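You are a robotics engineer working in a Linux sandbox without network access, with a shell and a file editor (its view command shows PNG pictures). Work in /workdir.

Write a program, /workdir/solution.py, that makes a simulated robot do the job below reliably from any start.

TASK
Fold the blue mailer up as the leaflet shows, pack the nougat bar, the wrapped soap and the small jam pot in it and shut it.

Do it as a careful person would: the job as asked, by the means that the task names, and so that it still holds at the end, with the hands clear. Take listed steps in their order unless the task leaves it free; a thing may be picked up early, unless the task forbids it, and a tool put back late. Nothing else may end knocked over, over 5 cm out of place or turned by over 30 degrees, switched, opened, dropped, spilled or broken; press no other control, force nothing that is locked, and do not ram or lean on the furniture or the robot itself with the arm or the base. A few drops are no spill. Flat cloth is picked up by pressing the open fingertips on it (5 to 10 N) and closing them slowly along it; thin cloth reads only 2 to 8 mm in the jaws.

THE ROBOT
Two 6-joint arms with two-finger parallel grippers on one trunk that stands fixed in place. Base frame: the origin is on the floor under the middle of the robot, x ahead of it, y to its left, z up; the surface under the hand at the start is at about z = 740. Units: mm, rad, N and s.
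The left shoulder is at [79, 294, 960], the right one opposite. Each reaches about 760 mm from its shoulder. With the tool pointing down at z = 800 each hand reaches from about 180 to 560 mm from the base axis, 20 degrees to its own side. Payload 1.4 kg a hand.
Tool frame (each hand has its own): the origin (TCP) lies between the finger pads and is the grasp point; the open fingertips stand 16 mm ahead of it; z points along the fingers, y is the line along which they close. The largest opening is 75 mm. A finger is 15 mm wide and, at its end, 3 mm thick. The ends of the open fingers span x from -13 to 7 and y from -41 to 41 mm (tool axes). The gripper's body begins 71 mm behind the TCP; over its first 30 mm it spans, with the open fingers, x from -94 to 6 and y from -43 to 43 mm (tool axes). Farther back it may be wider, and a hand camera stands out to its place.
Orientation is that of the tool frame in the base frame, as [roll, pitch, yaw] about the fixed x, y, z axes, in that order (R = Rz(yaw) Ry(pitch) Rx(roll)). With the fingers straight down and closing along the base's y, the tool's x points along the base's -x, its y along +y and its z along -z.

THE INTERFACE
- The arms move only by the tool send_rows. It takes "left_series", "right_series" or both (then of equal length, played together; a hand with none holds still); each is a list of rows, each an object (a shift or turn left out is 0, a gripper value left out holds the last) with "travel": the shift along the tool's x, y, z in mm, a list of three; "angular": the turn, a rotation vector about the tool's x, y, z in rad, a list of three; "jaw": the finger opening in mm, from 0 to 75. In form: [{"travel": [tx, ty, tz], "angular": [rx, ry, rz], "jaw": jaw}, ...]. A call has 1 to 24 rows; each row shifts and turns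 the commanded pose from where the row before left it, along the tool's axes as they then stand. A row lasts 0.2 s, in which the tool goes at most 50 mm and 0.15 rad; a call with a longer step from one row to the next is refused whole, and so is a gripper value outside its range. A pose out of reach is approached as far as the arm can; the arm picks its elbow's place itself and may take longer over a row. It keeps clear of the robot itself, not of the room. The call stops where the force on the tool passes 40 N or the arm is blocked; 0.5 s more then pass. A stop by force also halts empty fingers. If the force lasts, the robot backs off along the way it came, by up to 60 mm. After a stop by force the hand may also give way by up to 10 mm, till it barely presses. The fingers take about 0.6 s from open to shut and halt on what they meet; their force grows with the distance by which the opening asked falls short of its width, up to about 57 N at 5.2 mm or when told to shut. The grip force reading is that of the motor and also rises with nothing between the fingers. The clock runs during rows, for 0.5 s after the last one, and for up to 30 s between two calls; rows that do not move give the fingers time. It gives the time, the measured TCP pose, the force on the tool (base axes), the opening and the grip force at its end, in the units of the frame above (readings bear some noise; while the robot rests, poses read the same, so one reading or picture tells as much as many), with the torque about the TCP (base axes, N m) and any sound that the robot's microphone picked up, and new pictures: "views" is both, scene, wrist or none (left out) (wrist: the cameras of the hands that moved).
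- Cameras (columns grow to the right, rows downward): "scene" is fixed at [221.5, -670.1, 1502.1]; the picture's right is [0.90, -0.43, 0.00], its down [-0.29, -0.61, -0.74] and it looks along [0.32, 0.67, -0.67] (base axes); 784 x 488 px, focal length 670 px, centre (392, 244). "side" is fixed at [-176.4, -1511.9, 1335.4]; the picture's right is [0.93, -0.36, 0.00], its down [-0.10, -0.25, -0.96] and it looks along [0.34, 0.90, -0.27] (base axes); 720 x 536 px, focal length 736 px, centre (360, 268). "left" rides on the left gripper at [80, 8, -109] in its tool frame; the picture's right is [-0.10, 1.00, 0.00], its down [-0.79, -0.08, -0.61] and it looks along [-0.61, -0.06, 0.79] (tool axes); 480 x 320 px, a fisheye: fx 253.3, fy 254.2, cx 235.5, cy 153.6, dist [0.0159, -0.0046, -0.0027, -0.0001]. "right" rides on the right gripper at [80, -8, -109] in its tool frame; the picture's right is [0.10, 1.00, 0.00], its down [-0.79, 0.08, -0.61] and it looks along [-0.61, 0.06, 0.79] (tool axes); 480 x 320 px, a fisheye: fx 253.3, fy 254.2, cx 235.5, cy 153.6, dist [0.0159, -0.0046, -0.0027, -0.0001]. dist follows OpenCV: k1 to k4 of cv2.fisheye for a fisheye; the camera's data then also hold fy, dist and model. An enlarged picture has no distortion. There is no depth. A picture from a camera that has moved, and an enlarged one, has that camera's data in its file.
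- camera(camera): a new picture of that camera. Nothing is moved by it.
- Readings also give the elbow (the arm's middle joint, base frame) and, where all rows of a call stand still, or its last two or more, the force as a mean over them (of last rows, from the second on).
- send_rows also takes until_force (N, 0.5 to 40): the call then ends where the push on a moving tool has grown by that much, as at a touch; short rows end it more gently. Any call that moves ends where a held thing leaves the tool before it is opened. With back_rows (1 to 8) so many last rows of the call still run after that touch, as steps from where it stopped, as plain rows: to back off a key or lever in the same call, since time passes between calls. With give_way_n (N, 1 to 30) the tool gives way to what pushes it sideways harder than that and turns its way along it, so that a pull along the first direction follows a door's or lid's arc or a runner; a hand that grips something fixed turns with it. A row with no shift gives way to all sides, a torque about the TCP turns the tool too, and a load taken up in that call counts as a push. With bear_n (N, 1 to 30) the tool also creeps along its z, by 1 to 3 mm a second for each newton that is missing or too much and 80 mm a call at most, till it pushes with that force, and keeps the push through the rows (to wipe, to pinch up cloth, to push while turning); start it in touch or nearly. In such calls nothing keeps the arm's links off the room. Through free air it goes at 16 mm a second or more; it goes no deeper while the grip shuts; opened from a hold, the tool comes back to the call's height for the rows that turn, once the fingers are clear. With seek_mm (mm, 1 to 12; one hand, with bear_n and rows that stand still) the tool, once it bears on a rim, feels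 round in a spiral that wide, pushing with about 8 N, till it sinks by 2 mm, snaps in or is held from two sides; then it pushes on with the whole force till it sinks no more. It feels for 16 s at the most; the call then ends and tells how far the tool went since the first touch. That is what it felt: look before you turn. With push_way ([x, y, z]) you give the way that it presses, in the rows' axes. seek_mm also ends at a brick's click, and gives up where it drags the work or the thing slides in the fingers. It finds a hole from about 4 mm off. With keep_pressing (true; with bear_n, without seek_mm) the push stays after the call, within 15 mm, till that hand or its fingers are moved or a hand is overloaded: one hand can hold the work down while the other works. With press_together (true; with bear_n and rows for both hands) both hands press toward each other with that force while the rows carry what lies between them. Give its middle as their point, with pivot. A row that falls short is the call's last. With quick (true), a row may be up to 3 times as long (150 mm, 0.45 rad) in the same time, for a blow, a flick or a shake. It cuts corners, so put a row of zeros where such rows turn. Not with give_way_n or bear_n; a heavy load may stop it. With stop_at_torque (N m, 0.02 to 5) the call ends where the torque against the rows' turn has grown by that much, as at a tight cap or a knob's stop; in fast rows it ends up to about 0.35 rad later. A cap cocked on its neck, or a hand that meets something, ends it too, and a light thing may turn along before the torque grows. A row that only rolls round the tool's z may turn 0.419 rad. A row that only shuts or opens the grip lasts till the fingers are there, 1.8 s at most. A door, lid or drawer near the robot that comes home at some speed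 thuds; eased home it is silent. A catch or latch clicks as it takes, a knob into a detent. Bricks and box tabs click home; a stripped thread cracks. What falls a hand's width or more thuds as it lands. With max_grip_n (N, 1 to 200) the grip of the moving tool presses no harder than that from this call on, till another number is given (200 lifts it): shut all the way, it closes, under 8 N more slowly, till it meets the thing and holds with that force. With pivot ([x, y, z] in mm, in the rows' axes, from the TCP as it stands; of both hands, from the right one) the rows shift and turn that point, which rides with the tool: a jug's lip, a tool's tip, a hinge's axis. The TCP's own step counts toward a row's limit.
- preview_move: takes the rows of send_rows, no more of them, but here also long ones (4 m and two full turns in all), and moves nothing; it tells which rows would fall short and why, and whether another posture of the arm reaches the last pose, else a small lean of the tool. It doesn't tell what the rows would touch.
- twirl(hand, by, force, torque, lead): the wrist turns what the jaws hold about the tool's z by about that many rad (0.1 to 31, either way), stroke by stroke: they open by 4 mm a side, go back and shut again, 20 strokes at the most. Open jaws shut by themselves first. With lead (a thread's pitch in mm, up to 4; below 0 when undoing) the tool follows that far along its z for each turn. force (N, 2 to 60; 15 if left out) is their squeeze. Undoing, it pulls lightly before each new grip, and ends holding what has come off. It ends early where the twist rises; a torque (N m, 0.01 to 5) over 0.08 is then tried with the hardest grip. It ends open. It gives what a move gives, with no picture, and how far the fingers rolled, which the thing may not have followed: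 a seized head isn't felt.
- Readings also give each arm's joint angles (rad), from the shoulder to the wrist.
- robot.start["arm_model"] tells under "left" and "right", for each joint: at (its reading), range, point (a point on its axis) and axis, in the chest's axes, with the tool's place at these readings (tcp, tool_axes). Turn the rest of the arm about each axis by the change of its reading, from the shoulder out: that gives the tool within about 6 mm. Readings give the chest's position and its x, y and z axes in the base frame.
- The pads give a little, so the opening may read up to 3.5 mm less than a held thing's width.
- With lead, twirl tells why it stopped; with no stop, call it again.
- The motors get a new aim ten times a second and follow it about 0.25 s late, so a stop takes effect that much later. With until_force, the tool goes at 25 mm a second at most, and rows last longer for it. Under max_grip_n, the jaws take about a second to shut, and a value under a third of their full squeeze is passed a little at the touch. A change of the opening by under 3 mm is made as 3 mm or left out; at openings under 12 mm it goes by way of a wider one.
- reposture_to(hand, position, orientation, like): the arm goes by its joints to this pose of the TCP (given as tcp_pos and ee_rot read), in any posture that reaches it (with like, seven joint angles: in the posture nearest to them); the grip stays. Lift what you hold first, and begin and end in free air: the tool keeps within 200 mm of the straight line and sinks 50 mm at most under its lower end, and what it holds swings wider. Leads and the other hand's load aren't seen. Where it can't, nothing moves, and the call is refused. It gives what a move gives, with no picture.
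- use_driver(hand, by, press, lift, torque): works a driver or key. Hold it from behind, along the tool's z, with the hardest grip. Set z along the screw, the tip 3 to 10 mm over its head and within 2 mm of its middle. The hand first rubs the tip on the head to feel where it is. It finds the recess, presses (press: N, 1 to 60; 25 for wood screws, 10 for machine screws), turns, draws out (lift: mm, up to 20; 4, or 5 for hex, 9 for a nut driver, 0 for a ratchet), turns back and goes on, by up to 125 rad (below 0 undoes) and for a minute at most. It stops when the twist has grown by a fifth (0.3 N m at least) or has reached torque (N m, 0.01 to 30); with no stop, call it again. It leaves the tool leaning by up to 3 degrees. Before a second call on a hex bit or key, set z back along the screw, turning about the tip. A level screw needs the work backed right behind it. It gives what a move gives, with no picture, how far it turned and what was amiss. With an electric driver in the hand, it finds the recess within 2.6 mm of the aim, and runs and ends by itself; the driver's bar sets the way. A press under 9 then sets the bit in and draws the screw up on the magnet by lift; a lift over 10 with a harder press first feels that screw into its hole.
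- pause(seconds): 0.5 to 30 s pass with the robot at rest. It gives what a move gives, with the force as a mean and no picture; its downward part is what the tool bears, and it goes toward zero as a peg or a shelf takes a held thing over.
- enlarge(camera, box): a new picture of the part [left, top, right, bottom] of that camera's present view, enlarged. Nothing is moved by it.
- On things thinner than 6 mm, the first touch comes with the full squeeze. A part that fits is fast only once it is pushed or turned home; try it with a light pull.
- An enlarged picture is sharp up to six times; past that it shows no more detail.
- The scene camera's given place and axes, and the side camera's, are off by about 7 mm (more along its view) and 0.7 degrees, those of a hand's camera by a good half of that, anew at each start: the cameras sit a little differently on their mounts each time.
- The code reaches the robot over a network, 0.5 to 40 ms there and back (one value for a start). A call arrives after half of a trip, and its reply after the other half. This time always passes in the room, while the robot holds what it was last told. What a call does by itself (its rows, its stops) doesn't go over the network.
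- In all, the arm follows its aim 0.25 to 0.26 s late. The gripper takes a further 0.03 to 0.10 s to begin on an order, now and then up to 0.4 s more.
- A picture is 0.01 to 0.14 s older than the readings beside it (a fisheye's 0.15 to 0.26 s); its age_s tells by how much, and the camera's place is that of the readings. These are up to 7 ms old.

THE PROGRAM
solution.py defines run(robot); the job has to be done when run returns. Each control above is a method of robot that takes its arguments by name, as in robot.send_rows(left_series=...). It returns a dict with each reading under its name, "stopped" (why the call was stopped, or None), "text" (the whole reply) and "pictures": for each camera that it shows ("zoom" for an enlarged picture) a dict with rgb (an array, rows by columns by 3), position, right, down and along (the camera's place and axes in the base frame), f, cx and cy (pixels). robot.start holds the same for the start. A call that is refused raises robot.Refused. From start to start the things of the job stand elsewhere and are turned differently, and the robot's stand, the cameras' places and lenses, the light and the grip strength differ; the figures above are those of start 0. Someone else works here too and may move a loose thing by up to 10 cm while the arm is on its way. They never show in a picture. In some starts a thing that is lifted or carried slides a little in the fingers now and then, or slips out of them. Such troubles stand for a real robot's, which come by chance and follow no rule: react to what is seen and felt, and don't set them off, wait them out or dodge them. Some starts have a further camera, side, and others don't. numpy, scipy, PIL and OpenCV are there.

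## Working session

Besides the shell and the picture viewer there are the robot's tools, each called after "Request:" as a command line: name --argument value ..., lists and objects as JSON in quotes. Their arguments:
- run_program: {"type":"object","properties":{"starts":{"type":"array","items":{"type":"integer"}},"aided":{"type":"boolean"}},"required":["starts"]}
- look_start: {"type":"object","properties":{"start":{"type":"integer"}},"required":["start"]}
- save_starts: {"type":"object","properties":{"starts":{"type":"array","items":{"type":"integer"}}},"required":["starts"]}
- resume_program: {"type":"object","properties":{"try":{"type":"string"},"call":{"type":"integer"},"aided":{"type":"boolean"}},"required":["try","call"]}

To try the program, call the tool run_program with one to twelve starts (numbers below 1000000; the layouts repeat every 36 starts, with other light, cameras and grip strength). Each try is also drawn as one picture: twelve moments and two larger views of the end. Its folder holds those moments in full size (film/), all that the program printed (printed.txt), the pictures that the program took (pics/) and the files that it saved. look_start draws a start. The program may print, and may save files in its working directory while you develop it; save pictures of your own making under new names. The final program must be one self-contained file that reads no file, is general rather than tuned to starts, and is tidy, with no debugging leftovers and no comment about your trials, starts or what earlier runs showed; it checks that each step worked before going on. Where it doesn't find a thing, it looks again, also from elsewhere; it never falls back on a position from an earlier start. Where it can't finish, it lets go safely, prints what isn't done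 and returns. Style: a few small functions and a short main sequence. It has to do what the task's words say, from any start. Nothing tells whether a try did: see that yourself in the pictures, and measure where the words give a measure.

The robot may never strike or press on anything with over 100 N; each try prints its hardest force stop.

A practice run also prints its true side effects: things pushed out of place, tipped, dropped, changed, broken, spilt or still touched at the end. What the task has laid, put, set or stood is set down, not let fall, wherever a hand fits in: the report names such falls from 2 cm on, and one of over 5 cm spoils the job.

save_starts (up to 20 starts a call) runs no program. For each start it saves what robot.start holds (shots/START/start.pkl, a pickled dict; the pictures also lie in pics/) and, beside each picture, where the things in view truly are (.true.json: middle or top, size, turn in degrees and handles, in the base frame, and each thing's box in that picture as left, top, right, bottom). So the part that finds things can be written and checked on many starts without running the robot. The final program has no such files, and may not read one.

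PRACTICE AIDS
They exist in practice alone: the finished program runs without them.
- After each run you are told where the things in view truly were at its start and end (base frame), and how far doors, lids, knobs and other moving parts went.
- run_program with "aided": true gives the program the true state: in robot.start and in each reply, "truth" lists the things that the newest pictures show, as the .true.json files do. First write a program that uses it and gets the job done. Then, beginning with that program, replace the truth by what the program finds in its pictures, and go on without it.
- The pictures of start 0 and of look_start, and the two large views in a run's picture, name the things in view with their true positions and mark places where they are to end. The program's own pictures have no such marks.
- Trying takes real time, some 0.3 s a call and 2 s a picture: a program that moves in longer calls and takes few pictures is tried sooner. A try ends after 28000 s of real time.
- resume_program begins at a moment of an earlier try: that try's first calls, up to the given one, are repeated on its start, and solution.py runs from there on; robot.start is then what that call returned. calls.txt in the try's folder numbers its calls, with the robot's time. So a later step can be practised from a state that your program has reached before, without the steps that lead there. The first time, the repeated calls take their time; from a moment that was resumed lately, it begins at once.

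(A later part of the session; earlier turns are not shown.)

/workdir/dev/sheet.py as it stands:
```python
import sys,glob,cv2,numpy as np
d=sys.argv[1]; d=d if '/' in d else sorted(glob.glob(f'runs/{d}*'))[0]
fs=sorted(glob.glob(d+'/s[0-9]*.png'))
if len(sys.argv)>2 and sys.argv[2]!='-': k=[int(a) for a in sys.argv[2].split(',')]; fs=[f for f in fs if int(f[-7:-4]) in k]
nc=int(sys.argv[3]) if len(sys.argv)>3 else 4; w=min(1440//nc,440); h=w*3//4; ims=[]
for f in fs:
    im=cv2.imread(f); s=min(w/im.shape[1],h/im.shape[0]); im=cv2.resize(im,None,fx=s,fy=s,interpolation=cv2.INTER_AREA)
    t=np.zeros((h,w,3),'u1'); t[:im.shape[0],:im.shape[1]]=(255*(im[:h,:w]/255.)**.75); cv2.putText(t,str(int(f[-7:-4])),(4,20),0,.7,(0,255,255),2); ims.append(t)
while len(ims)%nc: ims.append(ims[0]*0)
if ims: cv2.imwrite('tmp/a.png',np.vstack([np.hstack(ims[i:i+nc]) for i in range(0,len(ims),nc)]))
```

```bash
cd /workdir; wc -l src/*; cat dev/mk.sh; cat dev/lg.sh
```

```text
  177 src/a_geom.py
  191 src/b_vision.py
  305 src/c_robot.py
  419 src/d_fold.py
  185 src/e_pack.py
   88 src/f_close.py
   26 src/g_main.py
 1391 total
cd /workdir; cat src/[a-g]_*.py dev/hooks.py - > solution.py
# usage: lg.sh [grep-regex] [ids|-] [ncols] [run]
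cd /workdir; d=$(ls -dt runs/${4:-*}* | head -1); echo $d; tr -s ' ' < $d/log.txt | sed -E 's/\[ /[/g; s/\. / /g; s/-0([, ])/0\1/g' | grep -E "${1:-.}" | cut -c1-200; [ "${2:--}" != 0 ] && python3 dev/sheet.py $d ${2:--} ${3:-4}
```

```bash
cd /workdir; cat src/a_*.py src/b_*.py
```

```text
"""Folds the blue mailer, packs the nougat bar, the soap and the jam pot in it and shuts it.

Lengths are in mm, angles in degrees (joints in rad) and poses are 4 x 4 matrices. The mailer's frame
has its origin in the middle of the base panel, U toward the lid, V to the left and Z up.
"""
import re
from collections import namedtuple
from contextlib import suppress

import cv2
import numpy as np
from numpy.linalg import norm
from scipy.spatial.transform import Rotation

LEFT, RIGHT = 'left', 'right'
SIDE = {LEFT: 1, RIGHT: -1}
OTHER = {LEFT: RIGHT, RIGHT: LEFT}
U, V, Z = np.eye(3)
TABLE = 740.
CARD = 2.5


class Stuck(Exception):
    """A step of the job could not be done."""


# ---------------------------------------------------------------- poses

def vec(*values):
    return np.array(values, float)


def sin(angle):
    return np.sin(np.radians(angle))


def cos(angle):
    return np.cos(np.radians(angle))


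def heading(way):
    return np.degrees(np.arctan2(way[1], way[0]))


def rot(axis, angle):
    return cv2.Rodrigues(axis * np.radians(angle))[0]


def rotvec(turn):
    return Rotation.from_matrix(turn[:3, :3]).as_rotvec()


def pose(turn=np.eye(3), place=(0, 0, 0)):
    result = np.eye(4)
    result[:3, :3], result[:3, 3] = turn, place
    return result


def shift(x=0, y=0, z=0):
    return pose(place=(x, y, z))


def inv(frame):
    return pose(frame[:3, :3].T, -frame[:3, :3].T @ frame[:3, 3])


def apply(frame, points):
    return np.asarray(points, float) @ frame[:3, :3].T + frame[:3, 3]


def about(point, axis, angle):
    turn = rot(axis, angle)
    return pose(turn, point - turn @ point)


def twist(frame):
    """A small pose as six numbers: the turn as mm of arc at 200 mm, and the shift."""
    return np.r_[200 * rotvec(frame), frame[:3, 3]]


def untwist(x):
    return pose(cv2.Rodrigues(x[:3] / 200)[0], x[3:6])


def blend(a, b, part):
    step = twist(inv(a) @ b)
    return a @ untwist(step * part)


def steps_between(a, b, step, turn):
    x = twist(inv(a) @ b)
    return max(1, int(np.ceil(max(norm(x[3:]) / step, np.degrees(norm(x[:3]) / 200) / turn))))


def on_table(x, y, yaw):
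    return pose(rot(Z, yaw), (x, y, TABLE + CARD / 2))


def least_squares(residual, x, rounds):
    """Gauss-Newton; gives the solution and its information matrix."""
    for _ in range(rounds):
        r = residual(x)
        jac = np.stack([(residual(x + .01 * d) - r) / .01 for d in np.eye(len(x))], 1)
        x = x - np.linalg.lstsq(jac, r, rcond=None)[0]
    return x, jac.T @ jac


# ---------------------------------------------------------------- the mailer's shape

def mailer_panels():
    """name: (parent, a point of the crease, the crease's axis, outline), all as in the flat blank."""
    panels = {
        'base': (None, None, None, [(-56.5, -93.3), (56.5, -93.3), (56.5, 93.3), (-56.5, 93.3)]),
        'front': ('base', -56.5 * U, V, [(-56.5, -91), (-56.5, 91), (-117.7, 91), (-117.7, 10), (-111, 8),
                                         (-107.5, 0), (-111, -8), (-117.7, -10), (-117.7, -91)]),
        'back': ('base', 56.5 * U, -V, [(56.5, -91), (117.7, -91), (117.7, 91), (56.5, 91)]),
        'lid': ('back', 117.7 * U, -V, [(117.7, -82), (227.5, -82), (227.5, 82), (117.7, 82)]),
        'tuck': ('lid', 227.5 * U, -V, [(227.5, -78), (262, -78), (270, -76), (277, -71), (281, -64), (282.5, -57),
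                                        (282.5, 57), (281, 64), (277, 71), (270, 76), (262, 78), (227.5, 78)])}
    ear = [(60.3, 89.9), (115.3, 89.9), (113.5, 118), (100, 143.3), (64, 143.3), (60.3, 139.5)]
    for hand, s in SIDE.items():
        for name, parent, crease, outline in (
                ('front ear', 'front', 89.9, [(-u, v) for u, v in ear]),
                ('back ear', 'back', 89.9, ear),
                ('outer', 'base', 93.3, [(-56.5, 93.3), (56.5, 93.3), (58, 98), (58, 154.3), (-58, 154.3), (-58, 98)]),
                ('top', hand + ' outer', 154.3, [(-54, 154.3), (54, 154.3), (54, 161.1), (-54, 161.1)]),
                ('inner', hand + ' top', 161.1, [(-54, 161.1), (54, 161.1), (51, 221.3), (-51, 221.3)]),
                ('wing', 'lid', 82, [(121, 82), (221, 82), (202.5, 135), (167, 135), (147, 122.5), (132, 108.5),
                                     (124, 96)])):
            panels[f'{hand} {name}'] = (parent, s * crease * V, s * U, [(u, s * v) for u, v in outline])
    return panels


PANELS = mailer_panels()


def panel_frames(folds):
    """Where each panel of the flat blank gets to when the creases are folded by these angles."""
    frames = {'base': np.eye(4)}
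    for name, (parent, point, axis, _) in PANELS.items():
        if parent:
            frames[name] = frames[parent] @ about(point, axis, folds[name]) if name in folds else frames[parent]
    return frames


def panel(name, **folds):
    return panel_frames(folds)[name]


def inside(outline, points):
    a = np.asarray(outline, float)
    b = np.roll(a, -1, 0)
    x, y = points[:, :1], points[:, 1:2]
    crossing = a[:, 0] + (b[:, 0] - a[:, 0]) * (y - a[:, 1]) / (b[:, 1] - a[:, 1] + 1e-12)
    return (((a[:, 1] > y) != (b[:, 1] > y)) & (x < crossing)).sum(1) % 2 == 1


def edge_points():
    """Points along all outlines: their panel, place, outward way and whether the card is cut there."""
    owner, places, ways = [], [], []
    for index, (*_, outline) in enumerate(PANELS.values()):
        corners = np.c_[outline, np.zeros(len(outline))]
        for a, b in zip(corners, np.roll(corners, -1, 0)):
            count = int(norm(b - a) // 5)
            out = np.cross(b - a, Z) / norm(b - a)
            out = -out if inside(outline, ((a + b) / 2 + .3 * out)[None])[0] else out
            owner += [index] * count
            places += [a + (b - a) * (k + .5) / count for k in range(count)]
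            ways += [out] * count
    places, ways = np.array(places), np.array(ways)
    joined = np.any([inside(outline, places + .8 * ways) for *_, outline in PANELS.values()], 0)
    return np.array(owner), places, ways, ~joined


EDGE_PANEL, EDGE_PLACE, EDGE_OUT, EDGE_CUT = edge_points()


# ---------------------------------------------------------------- seeing the mailer

def camera_pose(picture):
    return pose(np.stack([picture['right'], picture['down'], picture['along']], 1), picture['position'])


def project(picture, camera, points):
    x, y, z = np.moveaxis(apply(inv(camera), points), -1, 0)
    if picture.get('model') == 'fisheye':
        r = np.maximum(np.hypot(x, y), 1e-9)
        t = np.arctan2(r, z)
        scale = t * np.polyval([*picture['dist'][::-1], 1], t * t) / r
    else:
        scale = 1 / np.maximum(z, 1e-3)
    return np.stack([picture['cx'] + picture['f'] * x * scale,
                     picture['cy'] + picture.get('fy', picture['f']) * y * scale], -1)


def smooth(picture, sigma=.6):
    return cv2.GaussianBlur(picture['rgb'].astype('f4'), (0, 0), sigma)


def sample(image, pixels):
    pixels = np.asarray(pixels, 'f4') - .5
    return cv2.remap(image, pixels[..., 0], pixels[..., 1], cv2.INTER_LINEAR, borderMode=cv2.BORDER_REPLICATE)


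def in_picture(image, pixels):
    return np.all((pixels > 2) & (pixels < vec(*image.shape[1::-1]) - 2), -1)


def blueness(colours):
    return (colours[..., 2] - colours[..., 0]) / (colours.sum(-1) + 30)


def plan_view(picture, camera, corner, shape, cell, height):
    """The picture laid on a level grid (rows along y, columns along x), and where it covers the grid."""
    x, y = np.meshgrid(corner[0] + cell * np.arange(shape[1]), corner[1] + cell * np.arange(shape[0]))
    points = np.stack([x, y, np.full(shape, TABLE + height)], -1)
    pixels = project(picture, camera, points)
    rays = points - camera[:3, 3]
    seen = (rays @ camera[:3, 2] > .3 * norm(rays, axis=-1)) & in_picture(picture['rgb'], pixels)
    return sample(smooth(picture), pixels), seen


def find_blank(views, yaws):
    """The rough pose of the flat blank, by matching its silhouette with the blue in the pictures."""
    corner, cell = vec(-150, -850), 5
    evidence = np.zeros((300, 240), 'f4')
    for picture, camera in views:
        colours, seen = plan_view(picture, camera, corner, evidence.shape, cell, CARD)
        evidence += seen * ((blueness(colours) > .1) * 1. - (blueness(colours) < -.08))
    matches = []
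    for yaw in yaws:
        shape = np.zeros((133, 133), 'u1')
        for *_, outline in PANELS.values():
            cv2.fillPoly(shape, [np.int32((outline @ rot(Z, yaw)[:2, :2].T / cell + 66) * 16)], 1, shift=4)
        template = np.float32(2. * shape - cv2.dilate(shape, np.ones((9, 9), 'u1')))
        _, score, _, place = cv2.minMaxLoc(cv2.matchTemplate(evidence, template, cv2.TM_CCORR))
        matches.append((score / shape.sum(), *(corner + cell * (vec(*place) + 66)), yaw))
    score, *best = max(matches)
    return on_table(*best) if score > .15 else None


def follow_mailer(picture, camera, box, folds):
    """The level pose near box at which the mailer's silhouette covers the most blue and the least wood."""
    blue = blueness(smooth(picture)[2::4, 2::4])
    evidence, rim = (blue > .1) * 1. - (blue < -.08), on_panels(folds, EDGE_PANEL, EDGE_PLACE)

    def score(box):
        shape, pixels = np.zeros(evidence.shape, 'u1'), np.int32(project(picture, camera, apply(box, rim)) * 4)
        for index in range(len(PANELS)):
            cv2.fillPoly(shape, [pixels[EDGE_PANEL == index]], 1, shift=4)
        return evidence[shape > 0].sum()

    for step in 40, 40, 30, 20, 20, 15, 10, 10, 7, 5, 3:
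        box = max((box @ pose(rot(Z, turn * step / 3), (u * step, v * step, 0))
                   for u in (0, -1, 1) for v in (0, -1, 1) for turn in (0, -1, 1)), key=score)
    return box


def first_hit(frames, eye, points):
    """For the ray from the eye to each point, the part of that way at which it first meets a panel."""
    nearest = np.full(len(points), np.inf)
    for name, frame in frames.items():
        start = apply(inv(frame), eye)
        way = apply(inv(frame), points) - start
        part = -start[2] / (way[:, 2] + 1e-9)
        hit = (part > 0) & inside(PANELS[name][3], start + way * part[:, None])
        nearest = np.where(hit, np.minimum(nearest, part), nearest)
    return nearest


def on_panels(folds, owner, points):
    frames = np.array(list(panel_frames(folds).values()))[owner]
    return np.einsum('nij,nj->ni', frames[:, :3, :3], points) + frames[:, :3, 3]


def visible_edges(picture, view, folds):
    """The edge points at which a blue face is seen to end on its brown cut or on the background."""
    frames, eye = panel_frames(folds), view[:3, 3]
    ray = np.array([apply(inv(frame), eye) for frame in frames.values()])[EDGE_PANEL] - EDGE_PLACE
    distance = norm(ray, axis=1)
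    points = EDGE_PLACE + np.sign(ray[:, 2:]) * Z * CARD / 2
    places = on_panels(folds, EDGE_PANEL, points)
    cut_pixels = CARD * (ray * EDGE_OUT).sum(1) / distance ** 2 * picture['f']
    alone = np.isinf(first_hit(frames, eye, on_panels(folds, EDGE_PANEL, points + 5 * EDGE_OUT)))
    return points, ((abs(ray[:, 2]) > .15 * distance) & (first_hit(frames, eye, places) > 1 - 1 / distance)
                    & (alone | EDGE_CUT & (cut_pixels > 1.3)) & ((places - eye) @ view[:3, 2] > .4 * distance)
                    & in_picture(picture['rgb'], project(picture, view, places)))


def find_edges(image, pixels, outward, reach):
    """Along each outward line, the nearest clear change from blue to a warm colour."""
    offsets = np.arange(-reach - 2.5, reach + 2.51, .5)
    lines = pixels[:, None] + outward[:, None] * offsets[:, None]
    colours = sample(image, lines)
    blue, valid = blueness(colours), in_picture(image, lines)
    beyond = np.minimum(blue[:, 7:-3], blue[:, 10:])
    clear = (blue[:, :-10] > .07) & (beyond < np.minimum(.02, blue[:, :-10] - .12)) & valid[:, :-10] & valid[:, 10:]
    score = clear * np.minimum(blue[:, 3:-7] - blue[:, 7:-3], 1) * (1 - .6 * abs(offsets[5:-5]) / reach)
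    best = score.argmax(1)
    level = np.take_along_axis(colours[..., 2] - colours[..., 0], best[:, None] + np.arange(11), 1)
    level = np.minimum.accumulate(level, 1)
    share = (level - level[:, -1:]) / (level[:, :1] - level[:, -1:] + 1e-6)
    return pixels + outward * (offsets[best] + .5 * (share.sum(1) - .5))[:, None], score.max(1) > .03


def fit_mailer(picture, view, folds, spread, loose, reaches=(18, 12, 8, 5, 3, 3)):
    """Refines the camera's pose in the mailer's frame and the loose folds, by the edges in one picture.

    spread says how far the mailer's pose may be off (as a twist), loose the same for each fold.
    Gives the number of edge points that agree, the view, the folds and the view's information matrix.
    """
    image, names, x = smooth(picture), list(loose), np.zeros(6 + len(loose))

    def state(x):
        return view @ untwist(x), {**folds, **{n: folds.get(n, 0) + d for n, d in zip(names, x[6:])}}

    def pixels(x, owner, points):
        camera, angles = state(x)
        return project(picture, camera, on_panels(angles, owner, points))

    for reach in reaches:
        points, seen = visible_edges(picture, *state(x))
        owner, points, out = EDGE_PANEL[seen], points[seen], EDGE_OUT[seen]
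        if len(points) < 25:
            return 0, view, folds, None
        here = pixels(x, owner, points)
        normal = (pixels(x, owner, points + np.cross(out, Z)) - here)[:, ::-1] * (1, -1)
        normal *= np.sign(((pixels(x, owner, points + out) - here) * normal).sum(1))[:, None]
        normal /= norm(normal, axis=1)[:, None] + 1e-9
        targets, found = find_edges(image, here, normal, reach)

        def error(x):
            return ((pixels(x, owner, points) - targets) * normal).sum(1)[found]

        def prior(x):
            return np.r_[twist(view @ inv(state(x)[0])) / spread, x[6:] / vec(*loose.values())]

        for _ in range(3):
            weight = 1 / np.hypot(1, error(x) / max(.6, reach / 5)) ** 1.5
            x, information = least_squares(lambda x: np.r_[weight * error(x), 2 * prior(x)], x, 1)
    return (abs(error(x)) < 1).sum(), *state(x), information[:6, :6]


def find_tips(picture, camera, opening):
    """How far the fingertips, seen against the blue card, lie from their nominal places (tool axes)."""
    blue, found = blueness(smooth(picture, 1)), []
    tips = np.array([(5, s * (opening / 2 + 1.5), 13.6) for s in (-1, 1)])
    for column, row in project(picture, camera, tips).astype(int):
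        left, top = max(0, column - 55), max(0, row - 55)
        window = blue[top:row + 75, left:column + 55]
        dull = window < .55 * np.median(window[:12])
        if not dull.any():
            return None
        brown = cv2.dilate(np.uint8(window < np.median(window[dull]) - .13), np.ones((5, 5), 'u1'))
        grey = np.uint8(dull & (brown == 0))
        labels = cv2.connectedComponents(cv2.morphologyEx(grey, cv2.MORPH_OPEN, np.ones((3, 3), 'u1')))[1]
        if not labels[-1].any():
            return None
        rows, columns = np.nonzero(labels == np.bincount(labels[-1])[1:].argmax() + 1)
        found.append((left + columns[rows < rows.min() + 5].mean() + .5, top + rows.min()))

    def error(x):
        return (project(picture, camera, tips + x) - found).ravel()

    offset = least_squares(error, np.zeros(3), 3)[0]
    return offset if abs(error(offset)).max() < 3 and norm(offset) < 14 else None
```

```bash
cd /workdir; cat src/c_*.py
```

```text
# ---------------------------------------------------------------- the arms

TIP = vec(-1.5, 0, 16)
SAG = np.radians([0, .06, 0, .46, .3, 0])
GIVE = SAG + 1 / vec(200, 280, 240, 20, 14, 10)
FLAW_SPREAD = np.r_[200 * np.radians([.5, .7, .7, 3, 2, 4]), [1] * 3, [6] * 3, [1.4] * 3, [10] * 3]
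SIX = [0, 1, 3, 4, 5, 6]
STRAIGHT_ELBOW = .42


class Blocked(Stuck):
    """A move was stopped by force."""


def read_pose(reply, hand):
    return pose(Rotation.from_euler('xyz', reply[hand + '_ee_rot']).as_matrix(), reply[hand + '_tcp_pos'])


def read_joints(reply, hand):
    return np.array(reply[hand + '_joint angles'])[SIX]


def facing(way, camera_side):
    """The tool's axes with the fingers along way and the camera toward camera_side."""
    z = way / norm(way)
    y = np.cross(z, camera_side) / norm(np.cross(z, camera_side))
    return np.stack([np.cross(y, z), y, z], 1)


def leaning(azimuth, lean=0, tilt=0, roll=0):
    """The tool's axes, pointing down and by lean toward azimuth, with the camera behind."""
    return rot(Z, azimuth) @ rot(V, -lean) @ rot(U, tilt) @ rot(Z, roll) @ facing(-Z, -U)


def tool_at(axes, place, point=TIP):
    """The tool's pose that brings its point to the place."""
    return pose(axes, np.asarray(place, float) - axes @ point)


def fingertip(side, opening):
    return TIP + side * opening / 2 * V


class Arm:
    """An arm's kinematics, the flaws of its readings (joints, camera, shoulder) and its present aim."""

    def __init__(self, start, hand):
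        model, chest = start['arm_model'][hand], np.array(start['chest position'])
        self.rest, self.limits = np.array(model['at'])[SIX], np.array(model['range'])[SIX]
        self.limits[2, 0] = STRAIGHT_ELBOW
        self.points, self.axes = np.array(model['point'])[SIX] + chest, np.array(model['axis'])[SIX]
        self.axes /= norm(self.axes, axis=1)[:, None]
        self.tool = pose(Rotation.from_matrix(np.array(model['tool_axes']).T).as_matrix(), model['tcp'] + chest)
        self.hand, self.flaws, self.tip_offset = hand, np.zeros(18), np.zeros(3)
        self.mount = inv(read_pose(start, hand)) @ camera_pose(start['pictures'][hand])
        self.goal, self.sent, self.push = read_pose(start, hand), read_pose(start, hand), np.zeros(3)

    def forward(self, joints):
        """The tool's pose, and a point and the way of each joint's axis."""
        frame, points, axes = np.eye(4), [], []
        for point, axis, angle in zip(self.points, self.axes, np.degrees(joints - self.rest)):
            points.append(apply(frame, point))
            axes.append(frame[:3, :3] @ axis)
            frame = frame @ about(point, axis, angle)
        return frame @ self.tool, np.array(points), np.array(axes)

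    def inverse(self, target, joints):
        for _ in range(30):
            tool, points, axes = self.forward(joints)
            error = np.r_[target[:3, 3] - tool[:3, 3], 200 * rotvec(target @ inv(tool))]
            if norm(error) < .05:
                break
            jac = np.vstack([np.cross(axes, tool[:3, 3] - points).T, 200 * axes.T])
            change = np.linalg.solve(jac.T @ jac + 25 * np.eye(6), jac.T @ error)
            joints = np.clip(joints + change * min(1, .5 / (abs(change).max() + 1e-9)), *self.limits.T)
        return joints, norm(error)

    def sagged(self, joints):
        """The joints' angles with the wrist's bending under the hand's weight."""
        tool, points, axes = self.forward(joints)
        moment = .7 * apply(tool, (-44, 0, -100)) + .35 * points[5] + .45 * points[4] - 1.5 * points
        return joints + SAG * (np.cross(moment, -9.81e-3 * Z) * axes).sum(1)

    def true_camera(self, sagged, carried, flaws):
        wrist = self.forward(sagged + flaws[:6] / 200)[0]
        shoulder = shift(*self.points[0]) @ untwist(flaws[12:]) @ shift(*-self.points[0])
        return shoulder @ wrist @ carried @ untwist(flaws[6:12])

    def true_tool(self, joints, read=None):
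        carried = self.mount if read is None else inv(self.forward(joints)[0]) @ read @ self.mount
        return self.true_camera(self.sagged(joints), carried, self.flaws) @ inv(self.mount) @ shift(*self.tip_offset)

    def command(self, goal, push, joints):
        """The pose to ask for so that the tool truly is at the goal and pushes there with that force."""
        asked = goal
        for _ in range(3):
            joints, miss = self.inverse(asked, joints)
            tool, points, axes = self.forward(joints)
            asked = goal @ inv(self.true_tool(joints)) @ tool
        torques = np.cross(axes, apply(tool, TIP) - points) @ push / 1000
        return self.forward(joints + GIVE * torques)[0] @ inv(tool) @ asked, joints, miss

    def bearing(self, place):
        return heading(place[:2] - self.points[0, :2])

    def ease(self, goals):
        """How far these poses keep from the joints' ends and from the trunk; below 0 they are out of reach."""
        joints, worst = vec(-np.radians(self.bearing(goals[0][:3, 3])), 1, 1.2, .5, 1.57, 0), 1
        for goal in goals:
            _, joints, miss = self.command(goal, np.zeros(3), joints)
            room = min(apply(goal, (0, 0, -240))[0] - 125, (goal @ self.mount)[0, 3] - 170)
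            worst = min(worst, room / 150, abs(joints[:, None] - self.limits).min() - miss / 50)
        return worst


class Bot:
    """The robot, with what it knows of the mailer: its pose (box) and the angles of its creases (folds)."""

    def __init__(self, robot):
        self.robot, self.reply = robot, robot.start
        self.arms = {hand: Arm(robot.start, hand) for hand in SIDE}
        self.box, self.folds, self.clicks = np.eye(4), {}, 0

    def opening(self, hand):
        return self.reply[hand + '_grip_width']

    def measured(self, hand):
        return self.arms[hand].true_tool(read_joints(self.reply, hand), read_pose(self.reply, hand))

    def aim(self, hand):
        """The hand's present aim in the mailer's frame."""
        return inv(self.box) @ self.arms[hand].goal

    def move(self, hand, *goals, **how):
        """Like go, with the poses in the mailer's frame."""
        self.go(hand, *[self.box @ goal for goal in goals], **how)

    def go(self, hand, *goals, jaw=None, push=(0, 0, 0), step=40, turn=7, **options):
        """Moves through true poses; jaw is one opening or one for each pose, push a force in the mailer's axes."""
        arm, way = self.arms[hand], []
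        goals, push = goals or [arm.goal], self.box[:3, :3] @ push
        jaws = np.broadcast_to(np.array(jaw, float), len(goals))
        for k, goal in enumerate(goals):
            count = max(steps_between(arm.goal, goal, step, turn), 1 + (not way and norm(push - arm.push) > 1))
            for part in np.arange(1, count + 1) / count:
                way.append((blend(arm.goal, goal, part), jaws[k] * part + jaws[max(k - 1, 0)] * (1 - part)))
            arm.goal = goal
        ticks, joints = [], read_joints(self.reply, hand)
        for k, (goal, opening) in enumerate(way):
            force = arm.push + (push - arm.push) * min(1, (k + 1) / min(len(way), 3))
            asked, joints, _ = arm.command(goal, force, joints)
            ticks.append((asked, opening))
        arm.push = push
        self.send(hand, ticks, options)

    def send(self, hand, ticks, options, again=2):
        """Sends commanded poses with their openings, and goes on after a stop that was not by force."""
        arm, other, played, rows = self.arms[hand], self.arms[OTHER[hand]], [], []
        while ticks and len(rows) < 24:
            target, opening = ticks[0]
            count = steps_between(arm.sent, target, 49, 8.3)
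            played.append((blend(arm.sent, target, 1 / count), opening))
            step, arm.sent = inv(arm.sent) @ played[-1][0], played[-1][0]
            rows.append({'travel': step[:3, 3].tolist(), 'angular': rotvec(step).tolist()})
            if not np.isnan(opening):
                rows[-1]['jaw'] = float(np.clip(opening, 0, 75))
            ticks = ticks[count == 1:]
        self.reply = self.robot.send_rows(**{hand + '_series': rows}, **options)
        text, stopped = self.reply['text'], self.reply['stopped']
        self.clicks += sum(line.count('click') for line in text.splitlines() if line.startswith('heard'))
        if stopped or 'out of reach' in text:
            arm.sent = read_pose(self.reply, hand)
            ticks = played[int(re.findall(r'row (\d+)', stopped or '')[0]) - 1 if 'row' in str(stopped) else -1:] + ticks
            again -= 1
        if stopped:
            held, other.sent = other.sent, read_pose(self.reply, other.hand)
            if 'left the tool' not in stopped:
                for each in arm, other:
                    each.goal, each.push = self.measured(each.hand), np.zeros(3)
                raise Blocked(f'the {hand} hand met something')
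            self.send(other.hand, [(held, np.nan)], {}, 0)
        if ticks and again >= 0:
            self.send(hand, ticks, options, again)

    def park(self, hand, **how):
        self.go(hand, tool_at(leaning(20 * SIDE[hand], 10), (290, SIDE[hand] * 400, 950)), **how)

    def photograph(self, hand):
        """A picture from the hand's camera, with that camera's true pose."""
        self.reply = self.robot.pause(seconds=.5)
        arm, joints = self.arms[hand], read_joints(self.reply, hand)
        picture = self.robot.camera(camera=hand)['pictures'][hand]
        carried = inv(arm.forward(joints)[0]) @ camera_pose(picture)
        return picture, arm.true_camera(arm.sagged(joints), carried, arm.flaws)

    def look(self, hand, loose={}, slack=5):
        """Brings the mailer's pose and the loose folds up to date from the hand's camera."""
        picture, camera = self.photograph(hand)
        box, spread = on_table(*self.box[:2, 3], heading(self.box[:, 0])), vec(2, 2, 2 * slack, slack, slack, 1.5)
        starts = [(box, self.folds)] + [(box, {**self.folds, name: self.folds.get(name, 0) + s * loose[name]})
                                        for name in loose for s in (-1, 1) if loose[name] >= 8]
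        starts.append((follow_mailer(picture, camera, box, self.folds), self.folds))
        count, view, folds, _ = max((fit_mailer(picture, inv(box) @ camera, folds, spread, loose)
                                     for box, folds in starts), key=lambda fit: fit[0])
        if count >= 35:
            self.box, self.folds = camera @ inv(view), folds
        return count >= 35


# ---------------------------------------------------------------- calibration

def measure_blank(bot, hand, sights):
    """Fits the flat blank in the hand's picture and adds that sight to the list."""
    picture, camera = bot.photograph(hand)
    arm, joints = bot.arms[hand], read_joints(bot.reply, hand)
    found = find_blank([(picture, camera)], heading(bot.box[:, 0]) + np.arange(-24, 25, 2))
    count, view, _, information = max((fit_mailer(picture, inv(box) @ camera, {}, np.full(6, 100), {})
                                       for box in (bot.box, found) if box is not None), key=lambda fit: fit[0])
    if count >= 60:
        doubt = .4 * np.linalg.inv(information) + np.diag([.6] * 3 + [.7] * 3) ** 2
        carried = inv(arm.forward(joints)[0]) @ camera_pose(picture)
        sights.append((hand, arm.sagged(joints), carried, view, np.linalg.cholesky(np.linalg.inv(doubt)).T))


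def solve_flaws(bot, sights):
    """Finds the blank's pose and both arms' flaws from all sights; gives the worst sight's misfit."""
    def unpack(x):
        return on_table(x[0], x[1], x[2] / 3), {LEFT: x[3:21], RIGHT: x[21:]}

    def residual(x):
        box, flaws = unpack(x)
        misfits = [weight @ twist(inv(box @ view) @ bot.arms[hand].true_camera(sagged, carried, flaws[hand]))
                   for hand, sagged, carried, view, weight in sights]
        return np.concatenate([x[3:] / np.tile(FLAW_SPREAD, 2)] + misfits)

    x = np.r_[bot.box[:2, 3], 3 * heading(bot.box[:, 0]), bot.arms[LEFT].flaws, bot.arms[RIGHT].flaws]
    x = least_squares(residual, x, 2)[0]
    bot.box, flaws = unpack(x)
    for hand in SIDE:
        bot.arms[hand].flaws = flaws[hand]
    return norm(residual(x)[36:].reshape(-1, 6), axis=1).max(initial=0)


def first_in_reach(arm, goals):
    return next((goal for goal in goals if arm.ease([goal]) > .08), None)


def measure_tips(bot, hand):
    """Brings the fingertips so near the blank that they show against it, and finds their true places."""
    arm, offsets = bot.arms[hand], []
    ray = TIP - arm.mount[:3, 3]
    for u, v, height in (0, 30, 50), (14, 18, 42), (-14, 6, 46):
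        behind = apply(bot.box, (u, v * SIDE[hand], 0))
        turns = [leaning(arm.bearing(behind), lean) for lean in range(0, 45, 5)]
        goal = first_in_reach(arm, [tool_at(axes, behind + axes @ ray * height / (axes[2] @ ray)) for axes in turns])
        if goal is not None:
            bot.go(hand, goal, jaw=75)
            bot.reply = bot.robot.pause(seconds=.5)
            picture = bot.robot.enlarge(camera=hand, box=[145, 90, 335, 170])['pictures']['zoom']
            offsets.append(find_tips(picture, inv(read_pose(bot.reply, hand)) @ camera_pose(picture), bot.opening(hand)))
    offsets = [offset for offset in offsets if offset is not None]
    if offsets:
        arm.tip_offset = np.median(offsets, 0)
    return bool(offsets)


def survey_blank(bot, hand, sights):
    """Looks at the blank in several postures; tells whether the sights agree."""
    arm = bot.arms[hand]
    middle = apply(bot.box, (20, np.clip(150 * SIDE[hand] - bot.box[1, 3], -60, 60), 0))
    for lean, tilt, roll, height in ((10, 0, 0, 170), (10, 20, 70, 120), (35, 0, 60, 130), (40, -15, -10, 90),
                                     (30, 10, -70, 130), (0, -20, -70, 110), (0, 0, 0, 80)):
        turns = [leaning(arm.bearing(middle), lean + extra, tilt, roll) for extra in sorted(range(-30, 50, 5), key=abs)]
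        goal = first_in_reach(arm, [pose(axes, middle + height * (Z - axes[:, 2] * (1, 1, 0))) for axes in turns])
        if goal is not None:
            bot.go(hand, goal, jaw=75)
            measure_blank(bot, hand, sights)
            if solve_flaws(bot, sights) > 9:
                return False
    return sum(sight[0] == hand for sight in sights) >= 5 and measure_tips(bot, hand)


def calibrate(bot):
    """Learns where the hands truly are, with the flat blank as the target; starts anew if that was moved."""
    views = [(picture, camera_pose(picture)) for picture in bot.robot.start['pictures'].values()]
    for _ in range(3):
        found, sights = find_blank(views, range(-90, 91, 3)), []
        if found is not None:
            bot.box = found
            for hand in SIDE:
                measure_blank(bot, hand, sights)
            solve_flaws(bot, sights)
            bot.park(LEFT)
            if survey_blank(bot, RIGHT, sights):
                bot.park(RIGHT)
                if survey_blank(bot, LEFT, sights):
                    bot.park(LEFT)
                    return
        for hand in SIDE:
            bot.arms[hand].flaws = np.zeros(18)
            bot.go(hand, tool_at(leaning(-20 * SIDE[hand]), (320, SIDE[hand] * 170, 950)))
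        views = [bot.photograph(hand) for hand in SIDE]
    raise Stuck('the flat mailer was not found')
```

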